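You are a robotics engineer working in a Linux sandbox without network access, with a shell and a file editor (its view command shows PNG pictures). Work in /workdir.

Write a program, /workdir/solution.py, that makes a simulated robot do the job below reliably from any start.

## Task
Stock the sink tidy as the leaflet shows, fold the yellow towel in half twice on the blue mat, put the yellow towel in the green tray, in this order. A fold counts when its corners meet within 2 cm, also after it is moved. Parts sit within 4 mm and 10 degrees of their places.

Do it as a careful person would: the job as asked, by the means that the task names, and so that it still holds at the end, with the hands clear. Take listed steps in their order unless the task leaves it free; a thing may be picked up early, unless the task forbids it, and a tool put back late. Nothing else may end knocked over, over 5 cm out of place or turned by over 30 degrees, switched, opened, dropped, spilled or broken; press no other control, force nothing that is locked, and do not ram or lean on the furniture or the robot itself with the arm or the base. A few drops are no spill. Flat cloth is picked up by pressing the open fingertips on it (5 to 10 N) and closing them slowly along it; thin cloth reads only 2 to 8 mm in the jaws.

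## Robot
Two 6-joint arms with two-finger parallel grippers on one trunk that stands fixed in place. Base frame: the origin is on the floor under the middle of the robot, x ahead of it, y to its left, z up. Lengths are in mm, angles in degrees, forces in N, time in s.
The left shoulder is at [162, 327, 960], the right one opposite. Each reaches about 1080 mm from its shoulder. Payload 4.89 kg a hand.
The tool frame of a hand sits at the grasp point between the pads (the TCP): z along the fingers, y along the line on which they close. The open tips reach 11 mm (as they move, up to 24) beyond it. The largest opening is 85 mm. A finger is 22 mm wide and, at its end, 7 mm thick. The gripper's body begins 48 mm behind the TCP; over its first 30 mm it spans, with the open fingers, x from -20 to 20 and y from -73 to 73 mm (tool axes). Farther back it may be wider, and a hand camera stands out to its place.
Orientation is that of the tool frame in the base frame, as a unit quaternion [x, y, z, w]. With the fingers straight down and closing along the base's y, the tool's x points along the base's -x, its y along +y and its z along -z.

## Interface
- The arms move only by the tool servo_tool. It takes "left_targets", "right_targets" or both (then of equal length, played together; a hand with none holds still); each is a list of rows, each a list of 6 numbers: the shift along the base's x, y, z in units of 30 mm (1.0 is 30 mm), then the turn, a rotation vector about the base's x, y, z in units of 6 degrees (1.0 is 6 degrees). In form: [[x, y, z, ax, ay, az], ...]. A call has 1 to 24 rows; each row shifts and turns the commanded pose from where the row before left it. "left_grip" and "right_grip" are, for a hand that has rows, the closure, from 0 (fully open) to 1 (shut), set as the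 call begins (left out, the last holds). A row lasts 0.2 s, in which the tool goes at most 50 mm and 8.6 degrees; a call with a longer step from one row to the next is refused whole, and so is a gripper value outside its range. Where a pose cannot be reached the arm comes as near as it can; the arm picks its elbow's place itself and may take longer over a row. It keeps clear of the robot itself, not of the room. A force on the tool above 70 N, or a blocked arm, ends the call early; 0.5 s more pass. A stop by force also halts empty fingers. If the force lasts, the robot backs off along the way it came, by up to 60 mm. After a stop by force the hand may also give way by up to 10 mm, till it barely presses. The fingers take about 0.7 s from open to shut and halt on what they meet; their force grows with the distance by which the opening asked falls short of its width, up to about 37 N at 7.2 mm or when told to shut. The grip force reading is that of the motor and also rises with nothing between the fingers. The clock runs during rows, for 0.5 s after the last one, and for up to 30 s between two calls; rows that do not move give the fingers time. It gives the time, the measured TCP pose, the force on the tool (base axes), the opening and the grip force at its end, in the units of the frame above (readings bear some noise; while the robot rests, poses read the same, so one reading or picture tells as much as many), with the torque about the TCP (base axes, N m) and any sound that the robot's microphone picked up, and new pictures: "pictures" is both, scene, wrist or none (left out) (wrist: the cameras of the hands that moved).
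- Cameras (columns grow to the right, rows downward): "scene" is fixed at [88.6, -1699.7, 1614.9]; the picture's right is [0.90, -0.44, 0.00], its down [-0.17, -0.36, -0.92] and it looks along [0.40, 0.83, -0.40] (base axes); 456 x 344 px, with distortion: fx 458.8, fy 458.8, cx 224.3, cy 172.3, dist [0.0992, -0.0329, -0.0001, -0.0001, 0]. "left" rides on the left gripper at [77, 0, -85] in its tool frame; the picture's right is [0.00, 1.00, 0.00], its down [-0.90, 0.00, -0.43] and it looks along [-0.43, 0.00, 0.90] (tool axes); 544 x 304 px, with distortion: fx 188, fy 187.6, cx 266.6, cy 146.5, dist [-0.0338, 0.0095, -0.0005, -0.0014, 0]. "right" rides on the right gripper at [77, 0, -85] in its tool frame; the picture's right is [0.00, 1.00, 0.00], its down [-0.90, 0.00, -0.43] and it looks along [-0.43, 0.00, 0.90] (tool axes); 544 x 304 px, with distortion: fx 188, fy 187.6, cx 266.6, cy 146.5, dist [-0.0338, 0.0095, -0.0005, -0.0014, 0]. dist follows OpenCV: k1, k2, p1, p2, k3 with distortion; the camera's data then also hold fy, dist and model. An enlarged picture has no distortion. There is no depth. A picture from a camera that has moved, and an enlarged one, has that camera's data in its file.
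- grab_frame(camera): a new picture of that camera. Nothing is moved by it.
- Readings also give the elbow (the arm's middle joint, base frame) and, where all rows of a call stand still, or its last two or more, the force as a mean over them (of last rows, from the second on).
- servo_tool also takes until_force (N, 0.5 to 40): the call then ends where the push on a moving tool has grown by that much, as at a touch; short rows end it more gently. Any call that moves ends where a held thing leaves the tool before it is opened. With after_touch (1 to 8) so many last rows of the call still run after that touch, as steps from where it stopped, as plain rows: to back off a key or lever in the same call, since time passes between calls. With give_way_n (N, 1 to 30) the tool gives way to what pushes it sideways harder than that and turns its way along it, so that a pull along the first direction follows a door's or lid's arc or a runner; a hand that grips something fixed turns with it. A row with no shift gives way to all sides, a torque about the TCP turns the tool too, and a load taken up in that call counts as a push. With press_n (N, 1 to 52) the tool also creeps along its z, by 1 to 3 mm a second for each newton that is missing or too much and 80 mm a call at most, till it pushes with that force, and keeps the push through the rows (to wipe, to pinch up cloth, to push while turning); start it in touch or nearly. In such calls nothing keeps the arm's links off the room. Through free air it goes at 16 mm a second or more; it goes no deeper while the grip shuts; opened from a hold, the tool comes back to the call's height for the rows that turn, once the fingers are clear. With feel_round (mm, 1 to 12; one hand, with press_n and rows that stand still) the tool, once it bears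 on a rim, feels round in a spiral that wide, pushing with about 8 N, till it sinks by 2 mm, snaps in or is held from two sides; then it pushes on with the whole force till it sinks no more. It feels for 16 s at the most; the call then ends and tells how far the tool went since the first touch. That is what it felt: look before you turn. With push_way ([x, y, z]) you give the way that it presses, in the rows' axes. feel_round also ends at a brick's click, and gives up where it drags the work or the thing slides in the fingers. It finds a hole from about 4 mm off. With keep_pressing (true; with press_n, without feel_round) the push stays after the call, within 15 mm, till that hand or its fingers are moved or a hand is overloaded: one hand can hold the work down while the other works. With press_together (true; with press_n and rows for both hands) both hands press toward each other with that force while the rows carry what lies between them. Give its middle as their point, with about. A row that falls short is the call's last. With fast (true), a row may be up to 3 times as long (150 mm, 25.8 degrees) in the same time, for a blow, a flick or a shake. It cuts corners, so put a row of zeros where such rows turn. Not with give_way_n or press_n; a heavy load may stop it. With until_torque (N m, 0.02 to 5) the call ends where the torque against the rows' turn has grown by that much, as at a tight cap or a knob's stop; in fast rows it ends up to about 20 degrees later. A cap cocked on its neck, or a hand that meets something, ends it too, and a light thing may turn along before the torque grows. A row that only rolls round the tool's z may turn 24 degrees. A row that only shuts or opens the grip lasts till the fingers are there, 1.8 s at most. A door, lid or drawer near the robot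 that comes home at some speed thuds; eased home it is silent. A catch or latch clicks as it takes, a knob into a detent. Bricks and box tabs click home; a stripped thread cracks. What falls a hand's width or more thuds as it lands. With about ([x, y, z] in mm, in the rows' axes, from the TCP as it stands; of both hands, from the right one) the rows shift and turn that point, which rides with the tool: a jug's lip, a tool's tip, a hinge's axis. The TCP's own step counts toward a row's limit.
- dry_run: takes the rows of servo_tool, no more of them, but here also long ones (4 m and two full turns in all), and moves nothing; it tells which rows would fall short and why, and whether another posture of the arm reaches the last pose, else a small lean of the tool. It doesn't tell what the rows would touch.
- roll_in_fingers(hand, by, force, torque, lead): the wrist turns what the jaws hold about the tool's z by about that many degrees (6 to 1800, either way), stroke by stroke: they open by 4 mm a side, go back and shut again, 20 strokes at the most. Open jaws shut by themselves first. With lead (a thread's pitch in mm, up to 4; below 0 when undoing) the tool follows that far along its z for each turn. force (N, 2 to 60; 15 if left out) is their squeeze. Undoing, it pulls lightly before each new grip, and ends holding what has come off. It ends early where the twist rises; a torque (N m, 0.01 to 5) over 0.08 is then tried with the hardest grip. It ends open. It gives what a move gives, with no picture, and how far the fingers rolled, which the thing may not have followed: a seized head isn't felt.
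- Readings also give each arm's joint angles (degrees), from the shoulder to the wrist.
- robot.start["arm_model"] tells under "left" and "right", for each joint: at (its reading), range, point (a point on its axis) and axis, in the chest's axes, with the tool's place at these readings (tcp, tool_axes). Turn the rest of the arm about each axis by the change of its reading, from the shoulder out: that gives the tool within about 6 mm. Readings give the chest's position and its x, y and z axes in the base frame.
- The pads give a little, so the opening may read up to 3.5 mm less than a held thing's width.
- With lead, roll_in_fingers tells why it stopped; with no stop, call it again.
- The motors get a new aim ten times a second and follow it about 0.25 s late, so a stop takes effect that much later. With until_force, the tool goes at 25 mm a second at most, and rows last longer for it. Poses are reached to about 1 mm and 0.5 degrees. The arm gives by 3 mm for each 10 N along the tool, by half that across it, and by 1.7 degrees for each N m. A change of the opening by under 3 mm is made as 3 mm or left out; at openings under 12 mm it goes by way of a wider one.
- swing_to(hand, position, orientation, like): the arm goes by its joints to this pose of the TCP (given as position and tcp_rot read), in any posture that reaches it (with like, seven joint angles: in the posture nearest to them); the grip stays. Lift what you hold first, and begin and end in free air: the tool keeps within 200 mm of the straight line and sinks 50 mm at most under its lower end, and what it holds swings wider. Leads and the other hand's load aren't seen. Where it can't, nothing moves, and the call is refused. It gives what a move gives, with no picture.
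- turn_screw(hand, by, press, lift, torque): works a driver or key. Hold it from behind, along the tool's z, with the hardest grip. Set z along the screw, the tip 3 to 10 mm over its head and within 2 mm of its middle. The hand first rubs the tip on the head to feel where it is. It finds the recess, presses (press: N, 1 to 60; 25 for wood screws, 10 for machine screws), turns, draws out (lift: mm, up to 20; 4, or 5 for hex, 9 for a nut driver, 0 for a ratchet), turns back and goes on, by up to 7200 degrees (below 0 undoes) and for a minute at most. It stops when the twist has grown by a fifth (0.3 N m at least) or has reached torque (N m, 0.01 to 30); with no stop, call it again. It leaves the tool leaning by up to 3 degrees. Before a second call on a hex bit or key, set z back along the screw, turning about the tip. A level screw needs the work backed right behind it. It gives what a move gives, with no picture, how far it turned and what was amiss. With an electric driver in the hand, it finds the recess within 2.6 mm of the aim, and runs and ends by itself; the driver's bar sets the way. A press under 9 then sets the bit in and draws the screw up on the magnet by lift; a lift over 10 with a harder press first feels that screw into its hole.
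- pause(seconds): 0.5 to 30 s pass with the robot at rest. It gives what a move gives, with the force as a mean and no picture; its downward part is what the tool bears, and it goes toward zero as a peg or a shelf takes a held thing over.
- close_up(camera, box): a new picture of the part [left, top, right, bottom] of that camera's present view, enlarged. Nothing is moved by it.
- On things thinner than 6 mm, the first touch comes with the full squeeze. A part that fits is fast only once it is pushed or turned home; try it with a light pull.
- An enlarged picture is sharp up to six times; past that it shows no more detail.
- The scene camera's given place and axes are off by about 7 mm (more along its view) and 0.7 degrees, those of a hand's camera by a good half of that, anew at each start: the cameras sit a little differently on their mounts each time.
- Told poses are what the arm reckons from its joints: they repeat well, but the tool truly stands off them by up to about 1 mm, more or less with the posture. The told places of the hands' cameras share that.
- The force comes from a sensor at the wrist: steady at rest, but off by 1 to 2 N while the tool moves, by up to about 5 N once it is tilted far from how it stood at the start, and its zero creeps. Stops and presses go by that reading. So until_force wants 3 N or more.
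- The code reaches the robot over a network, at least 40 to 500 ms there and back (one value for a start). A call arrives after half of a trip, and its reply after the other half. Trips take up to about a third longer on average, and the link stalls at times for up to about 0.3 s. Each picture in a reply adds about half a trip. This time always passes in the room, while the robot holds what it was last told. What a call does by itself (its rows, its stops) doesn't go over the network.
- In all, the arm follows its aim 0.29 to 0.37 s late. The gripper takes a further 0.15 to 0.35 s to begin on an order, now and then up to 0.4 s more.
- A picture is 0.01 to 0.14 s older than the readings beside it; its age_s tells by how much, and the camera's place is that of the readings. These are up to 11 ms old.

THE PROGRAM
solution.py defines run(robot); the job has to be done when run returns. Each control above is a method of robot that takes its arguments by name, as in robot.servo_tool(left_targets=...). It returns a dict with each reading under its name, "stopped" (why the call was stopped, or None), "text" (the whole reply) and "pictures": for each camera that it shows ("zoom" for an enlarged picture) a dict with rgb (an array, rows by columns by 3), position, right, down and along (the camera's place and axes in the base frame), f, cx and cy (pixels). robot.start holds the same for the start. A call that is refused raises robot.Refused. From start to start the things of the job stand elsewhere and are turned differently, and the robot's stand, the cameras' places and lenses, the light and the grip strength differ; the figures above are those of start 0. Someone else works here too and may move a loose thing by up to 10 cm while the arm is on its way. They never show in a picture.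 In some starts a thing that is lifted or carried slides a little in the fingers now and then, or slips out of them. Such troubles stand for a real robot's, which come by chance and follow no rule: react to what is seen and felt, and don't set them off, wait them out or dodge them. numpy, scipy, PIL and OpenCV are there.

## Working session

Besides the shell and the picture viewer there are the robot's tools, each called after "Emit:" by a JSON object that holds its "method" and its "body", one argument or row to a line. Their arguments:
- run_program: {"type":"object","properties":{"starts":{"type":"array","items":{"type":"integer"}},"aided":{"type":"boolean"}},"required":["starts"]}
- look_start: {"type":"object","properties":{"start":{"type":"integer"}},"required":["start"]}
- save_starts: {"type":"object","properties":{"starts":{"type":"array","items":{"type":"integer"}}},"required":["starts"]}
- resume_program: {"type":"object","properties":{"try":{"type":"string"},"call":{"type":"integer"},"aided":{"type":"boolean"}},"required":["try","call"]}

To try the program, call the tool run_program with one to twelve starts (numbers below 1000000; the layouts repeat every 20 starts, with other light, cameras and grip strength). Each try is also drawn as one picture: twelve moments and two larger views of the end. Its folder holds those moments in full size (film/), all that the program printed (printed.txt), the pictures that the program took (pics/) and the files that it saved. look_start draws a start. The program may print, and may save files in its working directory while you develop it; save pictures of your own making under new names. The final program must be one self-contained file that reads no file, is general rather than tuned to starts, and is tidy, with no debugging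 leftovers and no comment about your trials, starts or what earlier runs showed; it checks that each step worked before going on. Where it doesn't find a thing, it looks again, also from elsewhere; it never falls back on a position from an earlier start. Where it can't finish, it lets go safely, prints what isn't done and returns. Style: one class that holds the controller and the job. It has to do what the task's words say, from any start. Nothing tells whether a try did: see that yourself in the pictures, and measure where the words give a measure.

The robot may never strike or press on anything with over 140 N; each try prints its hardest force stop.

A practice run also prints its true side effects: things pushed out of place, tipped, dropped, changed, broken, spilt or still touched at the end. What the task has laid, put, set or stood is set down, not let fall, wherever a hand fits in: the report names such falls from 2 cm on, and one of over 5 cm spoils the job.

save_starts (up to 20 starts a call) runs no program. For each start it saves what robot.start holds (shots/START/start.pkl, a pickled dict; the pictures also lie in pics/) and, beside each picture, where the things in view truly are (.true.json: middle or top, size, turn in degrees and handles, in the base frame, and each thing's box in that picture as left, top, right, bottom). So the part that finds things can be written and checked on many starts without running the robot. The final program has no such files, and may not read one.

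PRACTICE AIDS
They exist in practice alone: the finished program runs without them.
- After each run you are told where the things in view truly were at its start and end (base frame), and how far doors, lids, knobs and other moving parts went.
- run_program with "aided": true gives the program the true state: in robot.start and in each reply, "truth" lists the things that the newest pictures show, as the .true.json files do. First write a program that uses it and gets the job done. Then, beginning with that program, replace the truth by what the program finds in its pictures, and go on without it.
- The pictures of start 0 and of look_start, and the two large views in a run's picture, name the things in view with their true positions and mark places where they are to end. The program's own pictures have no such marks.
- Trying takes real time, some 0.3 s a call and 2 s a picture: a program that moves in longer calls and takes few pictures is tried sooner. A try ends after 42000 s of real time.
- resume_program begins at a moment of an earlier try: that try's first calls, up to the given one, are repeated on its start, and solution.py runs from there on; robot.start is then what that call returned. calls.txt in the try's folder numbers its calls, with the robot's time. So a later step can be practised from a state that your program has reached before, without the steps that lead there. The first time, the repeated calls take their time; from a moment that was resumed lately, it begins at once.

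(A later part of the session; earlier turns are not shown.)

```bash
cd /workdir; cat src/cloth.py | head -420
```

```text
import itertools
from sight import *

WIDTH, LENGTH = 290.0, 392.0
DEPTH = 275.0
LAYER = 1.06
BRINK = -18.5
JUT = 34.0
HEM, CREASE = (1, 42), (2, 50)
SLANT = 13.2


class Cloth:
    @staticmethod
    def grid(middle, half, z):
        x, y = np.meshgrid(*(np.arange(-half, half + 1.0) + value for value in middle))
        return np.dstack([x, y, 0 * x + z])

    def top_view(self, picture, middle, half, z=TABLE + 2):
        """The mat about a spot as seen from above, a pixel a millimetre: how surely each point shows the towel,
        shows the bare table, and shows one of the towel's white lines."""
        grid = self.grid(middle, half, z)
        pixels = self.project(picture, grid)
        rgb = self.sample(picture["rgb"].astype(np.float32), pixels)
        red, green, blue = cv2.split(rgb * self.gains[picture["hand"]] + 6)
        clear = self.sample(picture["clear"], pixels) > 0.99
        warmth, depth = (red - blue) / (red + blue), (grid[..., :2] - self.origin) @ self.back
        redness, on_mat = (red - green) / np.maximum(green - blue, 8), depth > 3
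        yellow = (red > 0.9 * green) & np.where(on_mat, (green > 1.42 * blue) & (redness < 0.72), (green > 1.8 * blue) & (redness < 0.55))
        glare = (rgb[..., :2].min(-1) > 205) & (rgb[..., 2] < rgb[..., 0] + 4) & (depth < 415) & (on_mat | (redness < 0.3))
        labels = cv2.connectedComponents(cv2.morphologyEx((yellow | glare).astype(np.uint8), cv2.MORPH_OPEN, np.ones((3, 3))))[1]
        solid = (labels > 0) & (np.bincount(labels.ravel(), yellow.ravel()) > 30)[labels]
        near = cv2.morphologyEx(solid.astype(np.uint8), cv2.MORPH_CLOSE, cv2.getStructuringElement(cv2.MORPH_ELLIPSE, (21, 21))) > 0
        towel = clear & (solid | near & ((warmth > 0.02) | (rgb.min(-1) > 235)))
        full = cv2.dilate(warmth * solid, np.ones((13, 13)))
        stripe = np.clip(2.5 * (1 - warmth / np.maximum(full, 0.1)) - 0.5, 0, 1) * towel
        return np.dstack([towel, clear & ~towel, stripe]).astype(np.float32)

    def find_corners(self, picture, middle, half):
        """The towel's corners that lie flat and free on the table, best first, as (score, [x, y, first, second]):
        the towel lies anticlockwise from the first edge's bearing to the second's. A true corner is sharp and
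        shows a plain square within two white lines."""
        layers = self.top_view(picture, middle, half)
        towel, bare, stripe = cv2.split(cv2.GaussianBlur(layers, (0, 0), 1.0))
        share = cv2.filter2D(layers[..., 0], -1, cv2.getStructuringElement(cv2.MORPH_ELLIPSE, (37, 37)) / 1030)
        run = np.arange(3.0, 32, 2)
        square = np.stack(np.meshgrid(run[1:9], run[1:9]), -1).reshape(-1, 2)

        def mean(layer, points, places):
            places = np.atleast_2d(places)
            edges = self.heading(places[:, 2:]).transpose(1, 2, 0)
            return self.sample(layer, places[:, None, :2] + np.asarray(points) @ edges).mean(1)

        def beside(off):
            return np.c_[run, off + 0 * run], np.c_[off + 0 * run, run]

        found = []
        grid = np.stack(np.meshgrid(*[np.linspace(-1, 1, 5)] * 4), -1).reshape(-1, 4) * [1, 1, 2.5, 2.5]
        for contour in cv2.findContours(layers[..., 0].astype(np.uint8), cv2.RETR_EXTERNAL, cv2.CHAIN_APPROX_NONE)[0]:
            rim = contour[:, 0]
            shares = share[rim[:, 1], rim[:, 0]]
            lowest = np.min([np.roll(shares, k) for k in range(-8, 9)], 0)
            for k in np.flatnonzero((shares == lowest) & (shares < 0.4) & (len(rim) > 150)):
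                inward = self.bearing(rim[(k + 20) % len(rim)] + rim[k - 20] - 2.0 * rim[k])
                place = np.r_[rim[k], inward - 43, inward + 43]
                for span in (5, 2.5, 1.2, 0.6):
                    tries = place + span * grid
                    fits = mean(towel, np.vstack(beside(1.5)), tries) + mean(bare, np.vstack(beside(-1.5)), tries) - 1
                    fits -= np.maximum(np.abs(tries[:, 3] - tries[:, 2] - 86) - 6, 0) / 80
                    place = tries[np.argmax(fits)]
                lines = np.max([[mean(stripe, line, place)[0] for line in beside(off)] for off in range(24, 37)], 0)
                faults = 3 * mean(stripe, square, place) + 1.5 - mean(bare, np.vstack(beside(-8)), place)
                faults -= mean(towel, [(2, 2), (1.5, 4), (4, 1.5)], place) / 2
                found.append((fits.max() + lines.mean() / 2 + lines.min() / 2 - faults[0], place + [*(middle - half), 0, 0]))
        found.sort(key=lambda corner: -corner[0])
        return [(score, place) for k, (score, place) in enumerate(found)
                if all(np.linalg.norm((place - better)[:2]) > 10 for _, better in found[:k])]

    def look_down(self, hand, middle, reach):
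        return self.look(hand, self.ring(TABLE, reach) + [*middle, 0])

    def find_outline(self, hand, middle, reach, whole=False):
        """The points of the towel's outline about a spot, as a hand's camera shows it. A whole outline also runs
        along what hides the towel."""
        towel, bare, _ = cv2.split(self.top_view(self.look_down(hand, middle, reach), middle, reach))
        contours = cv2.findContours(towel.astype(np.uint8), cv2.RETR_EXTERNAL, cv2.CHAIN_APPROX_NONE)[0]
        rim = max(contours, key=cv2.contourArea)[:, 0] if contours else np.zeros((0, 2), int)
        return rim[whole | (cv2.dilate(bare, np.ones((3, 3)))[rim[:, 1], rim[:, 0]] > 0)] + middle - reach

    def tips_of(self, rim, chord):
        """The tips of an outline, sharpest first, as (point, bearing into the cloth, angle)."""
        first, second = (np.degrees(np.arctan2(*(np.roll(rim, step, 0) - rim).T[::-1])) for step in (chord, -chord))
        angle = (second - first) % 360
        sharp = (angle > 24) & (angle < 122) & (angle == np.min([np.roll(angle, k) for k in range(-10, 11)], 0))
        tips = []
        for k in np.flatnonzero(sharp & (len(rim) > 4 * chord)):
            close, inward = np.roll(rim, 8 - k, 0)[:17], first[k] + angle[k] / 2
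            tips.append((close[np.argmin(close @ self.heading(inward))], inward, angle[k]))
        return sorted(tips, key=lambda tip: tip[2])

    def find_tip(self, hand, near, way, reach=40, chord=22):
        """The tip of the towel, within reach of a spot, that points along `way` and sticks out farthest, or None."""
        tips = [tip for tip in self.tips_of(self.find_outline(hand, near, reach + 35, True), chord)
                if np.linalg.norm(tip[0] - near) < reach and self.unit(way) @ self.heading(tip[1]) < -0.5]
        return max(tips, key=lambda tip: tip[0] @ way, default=None)

    def look_over(self, hand, middle, height):
        self.park(OTHER[hand])
        self.view(hand, middle, height, self.near_turn(self.bearing(self.aside), 0, 180))

    def find_brink(self, hand):
        """Sights the front edges of the mat and the table from close by."""
        def put(points, tries):
            return self.placed(points, np.c_[self.spot(0) + tries[:, :1] * self.back, self.bearing(self.back) + tries[:, 1]])

        outline = self.lines(*[[(depth, -170, TABLE), (depth, 170, TABLE)] for depth in (0, BRINK)], pitch=4)
        self.park(OTHER[hand])
        self.view(hand, self.spot(65), 90, self.near_turn(self.bearing(self.back), 10, 180))
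        self.calibrate(hand)
        (shift, turn), _ = self.snap(self.look(hand), outline, put, np.zeros(2), (18, 2))
        front, self.back = self.spot(shift), self.heading(self.bearing(self.back) + turn)
        self.aside = self.left_of(self.back)
        self.origin = front - self.lane * self.aside

    def depth(self, point):
        return (point[:2] - self.origin) @ self.back

    def find_tray(self, hand):
        """Sights the green tray from above."""
        middle = self.blocks["green tray"][0]
        self.look_over(hand, middle, 280)
        picture = self.look(hand)
        filled = self.tint(picture, ["green", "moss"])
        green = np.min([self.sample(filled, self.project(picture, self.grid(middle, 300, TABLE + z))) for z in (10, 28)], 0)
        box = self.patch(green > 0.5, self.grid(middle, 300, 0), 20000)
        if box is None:
            raise Trouble("the green tray was not found")
        self.blocks["green tray"] = (*box, TABLE + 28)

    @staticmethod
    def near_turn(angle, near, period=360):
        return near + (angle - near + period / 2) % period - period / 2

    def spot(self, depth, across=0.0):
        """A point of the mat: so far behind its front edge, and so far to the left of the free lane's middle."""
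        return self.origin + depth * self.back + (self.lane + across) * self.aside

    def find_lane(self, corners):
        """Chooses the strip of the mat to work on: near both arms, and so that a towel with these corners (depth,
        across) lies clear of the trays, with room for a finger on its left."""
        self.lane, lanes = 0.0, np.arange(-330, 331, 3.0)
        rim = self.lines([[*self.spot(depth, across + 12 * (across > 0)), 0] for depth, across in (*corners, corners[0])], pitch=15)[0]
        rims = rim + lanes[:, None, None] * np.r_[self.aside, 0]
        away = np.linalg.norm(rims.mean(1)[:, :2] - (600, -80), axis=1)
        self.lane = lanes[np.argmin(away / 5 - np.minimum(self.distance(rims).min(1), 30))]

    def over(self, depth, across, height, yaw, lean=(0.0, 0.0)):
        return self.pose(self.spot(depth, across), TABLE + height, yaw, lean), None

    @staticmethod
    def tilt(layers, gap):
        """The roll at which one finger stands on so many layers of cloth, and the other on the mat."""
        return np.degrees(np.arcsin(layers * LAYER / (gap + 7)))

    def pinch_poses(self, grips, kind, flip):
        """The poses at which pinches begin, pitched as far as it takes to keep all their stages in reach."""
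        (layers, opening), wishes, rolls = kind, {}, {}
        first = self.tilt(layers, opening)
        for hand, (point, inward, yaw) in grips.items():
            rolls[hand] = first if inward @ (point - [60, 420 * SIDE[hand]]) > 0 else self.tilt(layers, 16) + 2
            wishes[hand] = self.pose(point + inward * opening / 2, TABLE + 1, yaw, inward * rolls[hand]), self.heading(yaw)
        poses = self.fit(wishes, opening, flip)
        for hand, q in poses.items():
            pitch = q[4:] @ wishes[hand][1]
            q += np.r_[wishes[hand][1] * np.clip(pitch / 1.5, -8, 8), 11 * abs(np.sin(np.radians(pitch))), 0, (first - rolls[hand]) * grips[hand][1]]
        return poses

    def load(self, hand):
        return np.r_[self.state[hand + "_ft_force"], self.state[hand + "_wrist_torque"]]

    def pinch(self, grips, kind):
        """Pinches up cloth for {hand: (where the outer finger sets down, the way to the inner one, yaw)}. The inner
        finger pins the layers while the outer one slides on the mat and arches them; the torque tells whether
        both bear. Returns whether each hand holds cloth."""
        def imbalance(hand):
            (x, y), load = grips[hand][1], self.load(hand) - free[hand]
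            lever = (1000 * load[3:5] @ [y, -x] - TIP * load[:2] @ [x, y]) / max(load[2], 3)
            return np.clip(lever / (self.state[hand + "_finger_gap"] / 2 + 3.5), -1, 1) - 0.2

        def stroke(gap, shift, rolls):
            count, order = max(1, int(shift / 2.5)), {}
            for hand, (_, (x, y), _) in grips.items():
                row = np.r_[np.array([x, y, 0]) * (shift - TIP * np.radians(rolls(hand))) / 30, np.array([y, -x, 0]) * rolls(hand) / 6]
                order.update({hand + "_targets": [(row / count).tolist()] * count + STILL * 2, hand + "_grip": 1 - gap / 85})
            self.must(self.servo(press_n=10, **order)["stopped"])

        (layers, opening), poses = kind, self.pinch_poses(grips, kind, False)
        gaps = np.linspace(opening, 16, round((opening - 4) / 12))
        for hand in sorted(poses, key=lambda hand: np.linalg.norm((self.where(hand) - poses[hand])[:2])):
            self.travel(hand, poses[hand] + [0, 0, 50, 0, 0, 0], gaps[0], TABLE + 80)
        self.must(self.move({hand: [q + [0, 0, 18, 0, 0, 0]] for hand, q in poses.items()}, step=18, rest=2))
        free = {hand: self.load(hand) for hand in grips}
        self.must(self.move({hand: [q + [0, 0, 6, 0, 0, 0], q] for hand, q in poses.items()}, step=18))
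        stroke(gaps[0], 0, lambda hand: self.tilt(layers, gaps[0]) - self.where(hand)[4:] @ grips[hand][1])
        for _ in range(5):
            if all(abs(imbalance(hand)) < 0.35 and self.load(hand)[2] - free[hand][2] > 6 for hand in grips):
                break
            stroke(gaps[0], 0, lambda hand: imbalance(hand) * (0.3 + abs(imbalance(hand)) / 2))
        for before, gap in zip(gaps, gaps[1:]):
            stroke(gap, (before - gap) / 2 + 5 * (gap == gaps[-1]),
                   lambda hand: self.tilt(layers, gap) - self.tilt(layers, before) + imbalance(hand) / 2)
        stroke(0, 0, lambda hand: 2)
        self.move({hand: [self.where(hand) + [0, 0, 4, 0, 0, 0]] for hand in grips}, gap=0, rest=2)
        return self.holds(grips, 1.0)

    def holds(self, hands, least=0.5):
        return all(self.state[hand + "_finger_gap"] > least for hand in hands)

    def let_go(self, hands, opening=32, way=(0, 0)):
        self.jaws(hands, opening, rows=2)
        now = {hand: self.where(hand) for hand in hands}
        above = self.fit({hand: (q + [*np.multiply(way, 15), 90, 0, 0, 0], None) for hand, q in now.items()}, opening)
        self.move({hand: [q + [*np.multiply(way, 5), 28, 0, 0, 0], above[hand]] for hand, q in now.items()}, step=22)

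    def hover(self, grips, kind, flip=False):
        """Brings the hands above their grips, to look from close by. Returns their yaws."""
        opening = kind[1]
        poses = self.fit({hand: (q + [0, 0, 80, 0, 0, 0], None) for hand, q in self.pinch_poses(grips, kind, flip).items()}, opening)
        for hand in sorted(poses, key=lambda hand: np.linalg.norm((self.where(hand) - poses[hand])[:2])):
            self.travel(hand, poses[hand], opening)
        return {hand: q[3] for hand, q in poses.items()}

    def glide(self, poses, way, path, **options):
        """Moves the hands together through places (ahead along `way`, up) counted from these poses."""
        self.must(self.follow([{hand: (q + [*way * ahead, up, 0, 0, 0], None) for hand, q in poses.items()} for ahead, up in path], **options))
        if not self.holds(poses):
            raise Trouble("the towel slipped out of the fingers")

    def azimuth(self, hand, point):
        """The yaw at which the wrist is in the middle of its range."""
        return self.bearing(point[:2] - [60, 420 * SIDE[hand]]) + 8 * SIDE[hand]

    def corner_grip(self, hand, corner, final):
        """The grip on a flat corner after which the edge in the jaws' line points to the mat's front once the
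        hand's yaw is `final`."""
        second, arm = (corner[2] + corner[3]) / 2 + 45, corner[:2] - [60, 420 * SIDE[hand]]
        skew = np.clip(self.near_turn(self.bearing(arm) + 90 - second, 0, 180), -15, 15) * np.clip(np.linalg.norm(arm) / 50 - 18, 0, 1)
        inward = self.heading(second + skew)
        yaw = self.near_turn(final + second + skew - self.bearing(-self.back), self.azimuth(hand, corner))
        return {hand: (corner[:2] + (12 + skew / 3) * self.heading(corner[2]) - (4 + abs(skew) / 5) * inward, inward, yaw)}

    def take_first(self, hand, corner, final, also={}):
        """Pinches a flat corner of the lying towel."""
        def grip(corner):
            return self.corner_grip(hand, corner, final)

        def best(middle, half, picture):
            return next((place for score, place in self.find_corners(picture, middle, half)
                         if score > 0.7 and abs(grip(place)[hand][2] - self.azimuth(hand, place)) < 170), None)

        for _ in range(5):
            self.hover(grip(corner), (1, 38))
            seen = best(corner[:2], 70, self.look_down(hand, corner[:2], 75))
            if seen is None:
                self.follow([{hand: (self.where(hand) + [0, 0, 130, 0, 0, 0], None)}], rest=1)
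                corner = best(corner[:2], 190, self.look_down(hand, corner[:2], 190))
                if corner is None:
                    break
            elif self.pinch(grip(seen), (1, 38)):
                return
            else:
                self.let_go([hand], 36)
        raise Trouble("no corner of the towel could be taken")

    def straddle(self, hand, tip, other):
        """Sets the open jaws round a narrow tip of the towel, leaning clear of the other hand's pose. Returns the
        yaw that turns the tip's root towards the other hand in the hang, or None."""
        yaw = self.near_turn(tip[1], self.azimuth(hand, tip[0]), 180)
        self.travel(hand, self.options(hand, self.pose(tip[0], TABLE + 80, yaw))[0][0], 38)
        tip = self.find_tip(hand, tip[0], -self.heading(tip[1]), 30, 30)
        if tip is None:
            return None
        yaw, way = self.near_turn(tip[1], yaw, 180), self.heading(tip[1])
        pitches = np.arange(-40, 41, 4.0)
        point = tip[0] + 8 * way
        poses = np.array([self.pose(point, TABLE + 1.5 + 11 * abs(np.sin(np.radians(pitch))), yaw, pitch * way) for pitch in pitches])
        apart = self.apart(*((poses, other[None]) if hand == "left" else (other[None], poses)), 38)
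        goal = poses[np.argmin(np.abs(pitches) + 4 * np.maximum(0, [[22], [10], [10]] - np.array([apart, *self.room(hand, poses, 38)])).sum(0))]
        self.must(self.move({hand: [goal + [0, 0, 60, 0, 0, 0]]}, gap=38))
        self.must(self.move({hand: [goal + [0, 0, 15, 0, 0, 0], goal]}, step=16))
        return yaw + self.near_turn(self.bearing(self.back) - tip[1], 0) + self.variant["turn"]

    def take_tip(self, hand):
        """Pinches the tip that sticks out to the right of the trailing towel. Returns the yaw that turns its long
        edge towards the back, or None."""
        def grip(point, inward, _):
            turn = self.near_turn(self.bearing(self.back) + 35 - inward, 0)
            yaw = self.near_turn(inward + 90, self.azimuth(hand, point) - turn / 2, 180)
            return {hand: (point - 3 * self.heading(inward), self.heading(inward), yaw)}, yaw + turn

        tip = self.find_tip(hand, self.spot(112, -70), -self.aside - self.back / 5, 82)
        if tip is None:
            return None
        self.hover(grip(*tip)[0], (1, 38))
        tip = self.find_tip(hand, tip[0], -self.heading(tip[1]), 25)
        if tip is not None and self.pinch(grip(*tip)[0], (1, 38)):
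            return grip(*tip)[1]
        self.let_go([hand], 36)

    def take_second(self, far, near, final):
        """Trails the towel from its held corner, turned differently each time, till the other corner of the long
        edge lies free. Takes that, and pulls the edge taut. Returns the span and the yaw of the second hand."""
        watch = self.near_turn(self.bearing(self.aside), 0, 180)
        aside = self.over(-90, 220, 260, watch)
        away = -20 * SIDE[far] * np.array([0.0, 1.0]) * abs(self.back[0])
        self.follow([{far: (self.where(far) + [0, 0, 80, 0, 0, 0], None)}])
        for turn in (130, 155, 105, 170, 130, 90):
            yaw = final - turn
            self.follow([{far: self.over(170, 0, 380, (yaw + self.where(far)[3]) / 2), near: aside},
                         {far: self.over(55, 0, 495, yaw), near: aside}], rest=4)
            if not self.holds([far]):
                raise Trouble("the towel slipped out of the fingers")
            self.follow([{far: self.over(depth, 0, height, yaw), near: aside} for depth, height in ((55, 440), (90, 395), (165, 320))]
                        + [{far: self.over(275, 0, 230, yaw, away), near: self.over(60, -20, 200, watch)}], step=34, rest=1)
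            second = self.take_tip(near)
            if second is not None:
                self.follow([{far: (self.where(far), None), near: (self.where(near) + [0, 0, 50, 0, 0, 0], None)},
                             {far: (self.where(far), None), near: self.over(DEPTH - 250, 0, 200, second)},
                             {far: self.over(DEPTH, 0, 330, final), near: self.over(DEPTH - 300, 0, 330, second)}], step=36, rest=2)
                span = self.stretch(near, -105 * self.back)
                if 315 < span < 398:
                    return span, second
                self.jaws([near], 36, rows=2)
        raise Trouble("the second corner of the towel was not found")

    def stretch(self, hand, shift):
        """Parts the hands till the edge between them is taut. Returns how far apart they are."""
        self.move({hand: [self.where(hand) + [*shift, 0, 0, 0, 0]]}, step=4.4, until_force=3.5)
        return np.linalg.norm((self.where("left") - self.where("right"))[:2]) * self.holds(HANDS)

    def lay(self, ends, way, length):
        """Lays down cloth that hangs so far from the hands: they move along `way` to their poses `ends`, so that it
        trails flat behind them."""
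        start = -length - 16
        self.glide(ends, way, [(start, length + 45)], step=30, rest=1)
        self.glide(ends, way, [(start, length + 25), (start + 3, length + 8), (start + 0.2 * length, 0.93 * length + 2),
                               (start + 0.62 * length, 0.58 * length + 3), (-11, 26), (0, 12)], step=12 + length / 14)

    def lay_forward(self, poses, sag={}):
        """Lowers the hanging towel from these poses and trails it towards the robot, so that its other end lies
        flat. Piles up the rest. Some hands may sag."""
        sagging = {hand: q - [0, 0, sag.get(hand, 0), 0, 0, 0] for hand, q in poses.items()}
        depth, drag = self.depth(sum(poses.values()) / 2), self.variant["drag"]
        self.glide(sagging, -self.back, [(0, 417)], step=30, rest=1)
        self.glide(sagging, -self.back, [(0, 397), (3, 380), (74 + drag / 3, 348), (230 + drag, 240)], step=30)
        self.glide(poses, -self.back, [(depth - 55, 150), (depth - 65 - drag / 2, 24)], step=36)
        self.let_go(HANDS, way=-self.back)

    def spread_out(self):
        """Hangs the towel from two corners and lays it down towards the robot."""
        far = "left" if self.back[1] > 0.5 else "right"
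        near = OTHER[far]
        final = self.near_turn(self.bearing(self.aside), 85 - 20 * SIDE[far], 180)
        middle, sag = self.spot(200), self.variant["sag"]
        self.find_brink(near)
        self.look_over(near, middle, 300)
        corners = self.find_corners(self.look_down(near, middle, 280), middle, 290)
        if not corners:
            raise Trouble("no corner of the towel was seen")
        best = corners[0][1]
        tips = [tip for tip in self.tips_of(self.find_outline(near, middle, 280, True), 30)
                if np.linalg.norm(tip[0] - best[:2]) > 100 and tip[2] > 40 and self.distance(np.r_[tip[0], 0]) > 40]
        other = self.options(far, self.pose(best, TABLE, self.corner_grip(far, best, final)[far][2]))[0][0]
        second = self.straddle(near, tips[0], other) if tips else None
        if second is None:
            raise Trouble("no second tip")
        self.take_first(far, best, final)
        self.jaws([near], 0)

        def abreast(depth, span, height):
            return {far: self.over(depth, -span / 2, height, final), near: self.over(depth, span / 2, height, second)}

        lifted = {hand: self.where(hand) + [0, 0, 70, 0, 0, 0] for hand in HANDS}
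        turning = {hand: (q + abreast(220, 225, 270)[hand][0]) / 2 for hand, q in lifted.items()}
        apart = turning[far][:2] - turning[near][:2]
        for hand, sign in ((far, 1), (near, -1)):
            turning[hand][:2] += sign * (200 * self.unit(apart) - apart) / 2
        self.follow([*({hand: (q, None) for hand, q in poses.items()} for poses in (lifted, turning)), abreast(220, 225, 270),
                     abreast(DEPTH, 242, 420)], step=36, rest=1)
        span = self.stretch(near, 60 * self.aside)
        if not 246 < span < 300:
            raise Trouble("not the short edge")
        self.lay_forward({hand: q for hand, (q, _) in abreast(DEPTH, np.sqrt((span - 6) ** 2 - sag ** 2), 0).items()}, {near: sag})

    @staticmethod
    def left_of(way):
        return np.array([-way[1], way[0]])

    @staticmethod
    def square_corner(rim, way, side):
        """Where those edges of an outline meet that face `way` and `side`, and how far it strays from a square
        corner there."""
        axes = np.array([way, side])
        rim = rim @ axes.T
        tip = rim[np.argmax(rim.sum(1))]
        runs = [rim[(np.abs(tip[1 - k] - rim[:, 1 - k] - 33) < 19) & (rim[:, k] > tip[k] - 28), k] for k in (0, 1)]
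        if min(map(len, runs)) < 12:
            return np.linalg.solve(axes, tip), np.inf
        corner = np.array([np.median(run) for run in runs])
        return np.linalg.solve(axes, corner), max(np.linalg.norm(corner - tip), *(np.ptp(np.percentile(run, [10, 90])) for run in runs))

    def find_end(self, hand, near, way, side, reach):
        """The towel's corner within reach of a spot, as square_corner gives it, or None."""
        rim = self.find_outline(hand, near, reach + 60)
        corner, flaw = self.square_corner(rim, way, side) if len(rim) else (near, np.inf)
        return (corner, flaw) if flaw < np.inf and np.linalg.norm(corner - near) < reach + 5 else None

    def sight_ends(self, ends, way, reach=40):
        """Has each hand's camera find its end {hand: point} of an edge that faces `way`, as find_end does."""
        middle, _, out = self.facing(ends, way)
```

```bash
cd /workdir; sed -n 420,660p src/cloth.py
```

```text
        middle, _, out = self.facing(ends, way)
        return {hand: self.find_end(hand, point, out, self.unit(point - middle), reach) for hand, point in ends.items()}

    def facing(self, ends, way):
        """The middle of an edge, its length, and the way that it faces."""
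        across = self.left_of(self.unit(ends["left"] - ends["right"]))
        return sum(ends.values()) / 2, np.linalg.norm(ends["left"] - ends["right"]), across * np.sign(across @ way)

    def find_quad(self, hand, middle, slant=0.0):
        """Sights the lying towel from above. Returns its outline, its corners, keyed by (1 for the back or -1,
        1 for the left or -1), and their flaws."""
        self.look_over(hand, middle, 260)
        rim = self.find_outline(hand, middle, 240)
        if len(rim) < 200:
            raise Trouble("the towel is not where it was")
        back = self.heading(self.near_turn(cv2.minAreaRect(rim.astype(np.float32))[2], self.bearing(self.back) + slant, 90))
        seen = {(i, j): self.square_corner(rim, i * back, j * self.left_of(back)) for i in (1, -1) for j in (1, -1)}
        return rim, *({key: corner[k] for key, corner in seen.items()} for k in (0, 1))

    def by_hand(self, left, right):
        """The ends of an edge, the left one first, given to the hands."""
        return dict(zip(HANDS, (left, right) if self.aside @ [-1, 1] > 0 else (right, left)))

    def edge(self, depth, slant=0.0):
        """The ends of a short edge across the lane."""
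        half = WIDTH / 2 * self.heading(self.bearing(self.aside) + slant)
        return self.by_hand(self.spot(depth) + half, self.spot(depth) - half)

    def take_edge(self, ends, way, width=0):
        """Pinches the towel's edge that faces `way` near its ends. Returns a function that gives the hands' poses on
        the mat at another, opposite edge, so wide, and the way that this one faces."""
        def grips(yaws):
            middle, _, out = self.facing(ends, way)
            return {hand: (point + 5 * out + 18 * self.unit(middle - point), -out,
                           self.near_turn(self.bearing(out) + 90, yaws[hand], 180)) for hand, point in ends.items()}

        def place(target):
            goal, _, faces = self.facing(target, -out)
            turn = self.near_turn(self.bearing(-faces) - self.bearing(out), 0)
            sides = {hand: (q[:2] - middle) @ self.left_of(out) for hand, q in now.items()}
            return {hand: self.pose(goal + self.left_of(-faces) * (sides[hand] + np.sign(sides[hand]) * slack / 2), TABLE, q[3] + turn,
                                    self.heading(q[3] + turn) * (q[4:] @ self.heading(q[3]))) for hand, q in now.items()}, faces

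        for _ in range(3):
            yaws = self.hover(grips(dict.fromkeys(HANDS, 0)), HEM, flip=True)
            ends = {hand: end[0] if end else ends[hand] for hand, end in self.sight_ends(ends, way).items()}
            if self.pinch(grips(yaws), HEM):
                (middle, length, out), now = self.facing(ends, way), {hand: self.where(hand) for hand in HANDS}
                slack = np.clip(width - length, 1, 10)
                self.glide({hand: np.r_[q[:2], TABLE, q[3:]] for hand, q in now.items()}, -out, [(5, 50)], step=24)
                return place
            self.let_go(HANDS, way=way)
        raise Trouble("the towel's edge was not gripped at both ends")

    def release(self, poses, way, height=13):
        """Lets go of a held edge, and strokes its curl out along `way` as far as these poses."""
        self.jaws(poses, 28)
        self.must(self.follow([{hand: (q + [*way * ahead, up, 0, 0, 0], None) for hand, q in poses.items()}
                               for ahead, up in ((-4, height), (6, 50), (6, 90))], step=15))

    def land(self, poses, way, inset):
        """Brings the held edge down on the one that faces `way`, and lets go."""
        self.glide(poses, way, [(-inset - 8, 27), (-inset, 13)], step=16, rest=1)
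        self.release(poses, way)

    def draw_up(self, poses, way, length):
        """Hangs the held towel down before the table, and draws it up over the edge till the hands are so far
        behind these poses: its lower end then lies flat."""
        clear = max(self.depth(q) for q in poses.values()) + 70
        self.glide(poses, way, [(clear - 150, 260), (clear - 50, 375), (clear, 380)], step=36, rest=3)
        self.glide(poses, way, [(clear, 290), (clear - 60, 270), ((clear - 60 - length) / 2, 232), (-length, 190)], step=30)

    def shove(self, hand, point, shift):
        """Slides the folded towel: the shut fingers glide on the mat and push at a point of its closed edge."""
        way = self.unit(shift)
        start = self.fit({hand: (self.pose(point - 17 * way, TABLE + 2, self.bearing(way) + 90), self.left_of(way))}, 0, True)[hand]
        start[2] += 11 * np.sin(np.radians(np.hypot(*start[4:])))
        end = start + [*shift, 0, 0, 0, 0]
        self.travel(hand, start + [0, 0, 40, 0, 0, 0], 0, TABLE + 70)
        self.must(self.move({hand: [start + [0, 0, 12, 0, 0, 0], start]}, step=16))
        self.must(self.move({hand: [start, start, end + [*(10 * way), 0, 0, 0, 0]]}, step=8, rest=1, press_n=4, push_way=[0, 0, -1]))
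        self.must(self.move({hand: [end + [0, 0, 5, 0, 0, 0], end + [0, 0, 70, 0, 0, 0]]}, step=24))

    def jut_out(self, hand, middle, side, enough):
        """Slides the folded towel by its back edge till its front corner on that side juts out far enough over the
        table's edge. Returns its corners."""
        slant = SLANT
        for _ in range(5):
            rim, corners, _ = self.find_quad(hand, middle, slant)
            lack = self.depth(corners[-1, side]) - BRINK + JUT
            if lack < JUT - enough:
                return corners
            room = {j: self.distance(np.c_[np.linspace(corners[-1, j], corners[1, j], 9), np.zeros(9)]).min() for j in (1, -1)}
            way = np.clip((min(room[side], 46) - min(room[-side], 40)) / 100 - 0.04, -0.15, 0.15) * side * self.aside - self.back
            middle, edge = sum(corners.values()) / 4, self.unit(corners[1, -side] - corners[1, side])
            slant = self.near_turn(self.bearing(edge) - self.bearing(self.aside), 0, 180)
            lever = 22 - 1.5 * side * slant
            along = np.linalg.solve(np.c_[edge, way], middle + lever * side * self.aside - corners[1, side])[0]
            point = rim[np.argmin(np.linalg.norm(rim - corners[1, side] - max(along, 24) * edge, axis=1))]
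            self.shove(hand, point, (1.05 * lack + 5) * way)
            middle -= lack / 2 * self.back
        raise Trouble("the towel could not be slid to the table's edge")

    def scoop_pose(self, corner, inward, yaw):
        """The pose at which the lower of the open fingers lies under a corner that juts out over the table's edge."""
        (cos, sin), oblique = self.heading(52), abs(inward @ self.aside)
        point = corner + self.variant["depth"] * inward
        point += self.back * min(14 * oblique ** 4, BRINK - 5 - 11 * oblique - self.depth(point))
        return self.pose(point + inward * (28 * cos + 5.6 * sin), TABLE - 1 + 28 * sin - 5.6 * cos, yaw, 52 * inward)

    def scoop(self, hand, goal):
        """Takes all layers of a jutting corner by their faces: the lower finger comes up under it, and the jaws
        shut. Returns the spot of the lying cloth that the fingertips hold."""
        inward = self.unit(goal[4:])
        away = -36 * inward - 8 * self.back
        self.travel(hand, goal + [*away, 50, 0, 0, 0], 56, TABLE + 70)
        self.must(self.move({hand: [goal + [*away, -10, 0, 0, 0], goal + [*away, -28, 0, 0, 0], goal + [0, 0, -28, 0, 0, 0]]}, step=14))
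        self.must(self.move({hand: [goal]}, step=10, rest=1))
        self.jaws([hand], 0, rows=3)
        if not self.holds([hand], 1.0):
            raise Trouble("the towel's corner was not gripped")
        return goal[:2] - 2 * inward

    def flatten(self):
        """Lays the towel out anew, from one end and then from the other, till its back edge lies flat and free.
        Returns that edge's ends."""
        for _ in range(3):
            _, corners, flaws = self.find_quad("right", self.spot(170))
            ends = self.by_hand(corners[1, 1], corners[1, -1])
            if abs(self.facing(ends, self.back)[1] - WIDTH) < 13 and max(flaws[1, 1], flaws[1, -1]) < 14:
                return ends
            poses, way = self.take_edge(ends, self.back)(self.edge(70))
            self.draw_up(poses, way, 237)
            self.glide(poses, way, [(-230, 130), (-190, 24)], step=36)
            self.let_go(HANDS, way=-way)
            corners = self.find_quad("right", self.spot(170))[1]
            self.lay_forward(self.take_edge(self.by_hand(corners[-1, 1], corners[-1, -1]), way, WIDTH)(self.edge(DEPTH))[0])
        raise Trouble("the towel does not lie flat")

    def fold_once(self, ends):
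        """Hangs the towel from the ends of its back edge, draws it up till its lower end lies at the front, aslant
        and with the left corner jutting out, and turns the held edge over onto that."""
        place = self.take_edge(ends, self.back, WIDTH)
        depth, (cos, sin) = BRINK - JUT + WIDTH / 2 * self.heading(SLANT)[1], self.heading(SLANT)
        self.find_lane([(depth + back * cos - left * sin, back * sin + left * cos) for back, left in
                        ((0, -WIDTH / 2), (0, WIDTH / 2), (200, WIDTH / 2), (200, -WIDTH / 2))])
        tail, length = self.edge(depth, SLANT), 237
        outer, inner = sorted(HANDS, key=lambda hand: self.depth(tail[hand]))
        poses, way = place(tail)
        for _ in range(4):
            self.draw_up(poses, way, length)
            self.glide(poses, way, [(5 - length, 170), (-150, 105), (-75, 55)], step=24, rest=1)
            seen = self.sight_ends(tail, way, 45)
            if all(seen.values()) and seen[inner][1] < 14 and seen[outer][1] < 24:
                off = {hand: np.array([way, self.left_of(way)]) @ (seen[hand][0] - tail[hand]) for hand in HANDS}
                if abs(off[inner][0]) < 8 and abs(off[outer][1] - off[inner][1]) < 16:
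                    shift = off[inner][0] * way + (off[inner][1] + self.variant["nest"]) * self.left_of(way)
                    return self.land(*place({hand: end + shift for hand, end in tail.items()}), HEM[1] - 8)
                length += off[inner][0]
        raise Trouble("the towel's lower half did not lie flat")

    def fold_twice(self):
        """Turns one half of the doubled towel over onto the other: one hand scoops up the open corner, and the
        other pinches the closed one."""
        kind = CREASE
        front = "right" if self.back[1] > 0.5 else "left"
        rear = OTHER[front]
        corners = self.jut_out(rear, self.spot(60, 20), 1, 18)
        held, far = ({front: corners[-1, j], rear: corners[1, j]} for j in (1, -1))
        way = self.facing(held, -self.aside)[2]
        along = self.unit(held[rear] - held[front])
        yaws = {hand: self.near_turn(self.bearing(way) + 90, self.azimuth(hand, held[hand]), 180) for hand in HANDS}
        self.park(rear)
        for skew in (0, 10, 20, 30):
            goal = self.scoop_pose(held[front], self.heading(self.bearing(way) + skew), yaws[front] + skew)
            balls, radii, _ = self.arm(front, goal - [*(36 * way), 28, 0, 0, 0], 56)
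            if (self.distance(balls) - radii).min() > 5:
                break
        spots, yaws[front] = {front: self.scoop(front, goal)}, goal[3]
        for _ in range(3):
            yaw = self.hover({rear: (held[rear] - 5 * way - 20 * along, way, yaws[rear])}, kind, flip=True)[rear]
            held[rear] = (self.find_end(rear, held[rear], -way, along, 30) or [held[rear]])[0]
            if self.pinch({rear: (held[rear] - 5 * way - 20 * along, way, yaw)}, kind):
                break
            self.let_go([rear], way=-way)
        else:
            raise Trouble("the towel's closed corner was not gripped")
        spots[rear], yaws[rear] = held[rear] + (kind[1] - 8) * way - 20 * along, yaw
        offsets = {hand: np.array([way, along]) @ (spots[hand] - held[hand]) for hand in HANDS}

        def over(ends, share, height):
            """The hands' poses at a share of their way to the mirror images of their spots at these ends."""
            edge = self.unit(ends[rear] - ends[front])
            out = self.facing(ends, way)[2]
            turn = self.near_turn(self.bearing(out) - self.bearing(way), 0)
            return {hand: self.pose(spots[hand] + share * (ends[hand] + offsets[hand] @ [-out, edge] - spots[hand]), TABLE + height,
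                                    yaws[hand] + share * (turn - 2 * skew * (hand == front))) for hand in HANDS}

        self.must(self.follow([{hand: (q, None) for hand, q in over(far, share, height).items()}
                               for share, height in ((0.06, 40), (0.27, 74), (0.57, 83), (0.8, 57))], step=22, rest=1))
        inset = kind[1] - 8
        self.land({hand: q + [*way * (inset - self.variant["short"]), 0, 0, 0, 0] for hand, q in over(far, 1, 0).items()}, way, inset)

    def plan_carry(self, hand, side):
        """The bearing of the folded towel's diagonal in the tray, and the place of its open corner."""
        middle, angle = self.blocks["green tray"][:2]
        plans = []
        for turn, skew, shift in itertools.product((0, 180), (0, -8, 8), (0, -12, 12)):
            diagonal = self.near_turn(angle, self.bearing(self.back), 180) - 36.5 * side + turn + skew
            poses = [self.pose(middle + self.heading(diagonal) * (ahead + shift), TABLE + z, self.near_turn(diagonal - 90, 0, 180))
                     for ahead, z in ((130, 225), (-80, 45))]
            cost = sum(self.options(hand, q)[1][0] for q in poses) + turn / 12 + 2 * abs(skew) + abs(shift)
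            plans.append((cost, diagonal, tuple(middle + self.heading(diagonal) * (shift - 122))))
        _, diagonal, end = min(plans)
        return diagonal, np.array(end)

    def put_in_tray(self):
        """Scoops up the four corners together and lays the hanging towel into the green tray."""
        hand, side = "right", -1
        self.find_tray(hand)
        diagonal, end = self.plan_carry(hand, side)
        corners = self.jut_out(hand, self.spot(90, -50), side, 27)
        corner = corners[-1, side]
        inward = self.unit(corners[1, -side] - corner)
        turn = self.near_turn(diagonal - self.bearing(inward), 0)
        yaw = self.near_turn(self.bearing(inward) - 90, self.azimuth(hand, corner) - turn / 2, 180)
        spot = self.scoop(hand, self.scoop_pose(corner, inward, yaw))
        inset = (spot - corner) @ inward
        self.glide({hand: self.pose(spot, TABLE, yaw)}, inward, [(14, 70), (45, 150), (90, 240)], step=26)
        self.blocks["green tray"] = (*self.blocks["green tray"][:3], FOOT)
        way = -self.heading(diagonal)
        self.lay({hand: self.pose(end - inset * way, FOOT + 6, yaw + turn)}, way, 245 - inset)
        self.release({hand: self.pose(end - 22 * way, FOOT, yaw + turn)}, way, 18)
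        self.find_quad(hand, self.blocks["green tray"][0])

    def fold_towel(self):
        self.find_lane([(0, -WIDTH / 2), (0, WIDTH / 2), (DEPTH, WIDTH / 2), (DEPTH, -WIDTH / 2)])
        self.spread_out()
        self.fold_once(self.flatten())
        self.fold_twice()
        self.put_in_tray()
```

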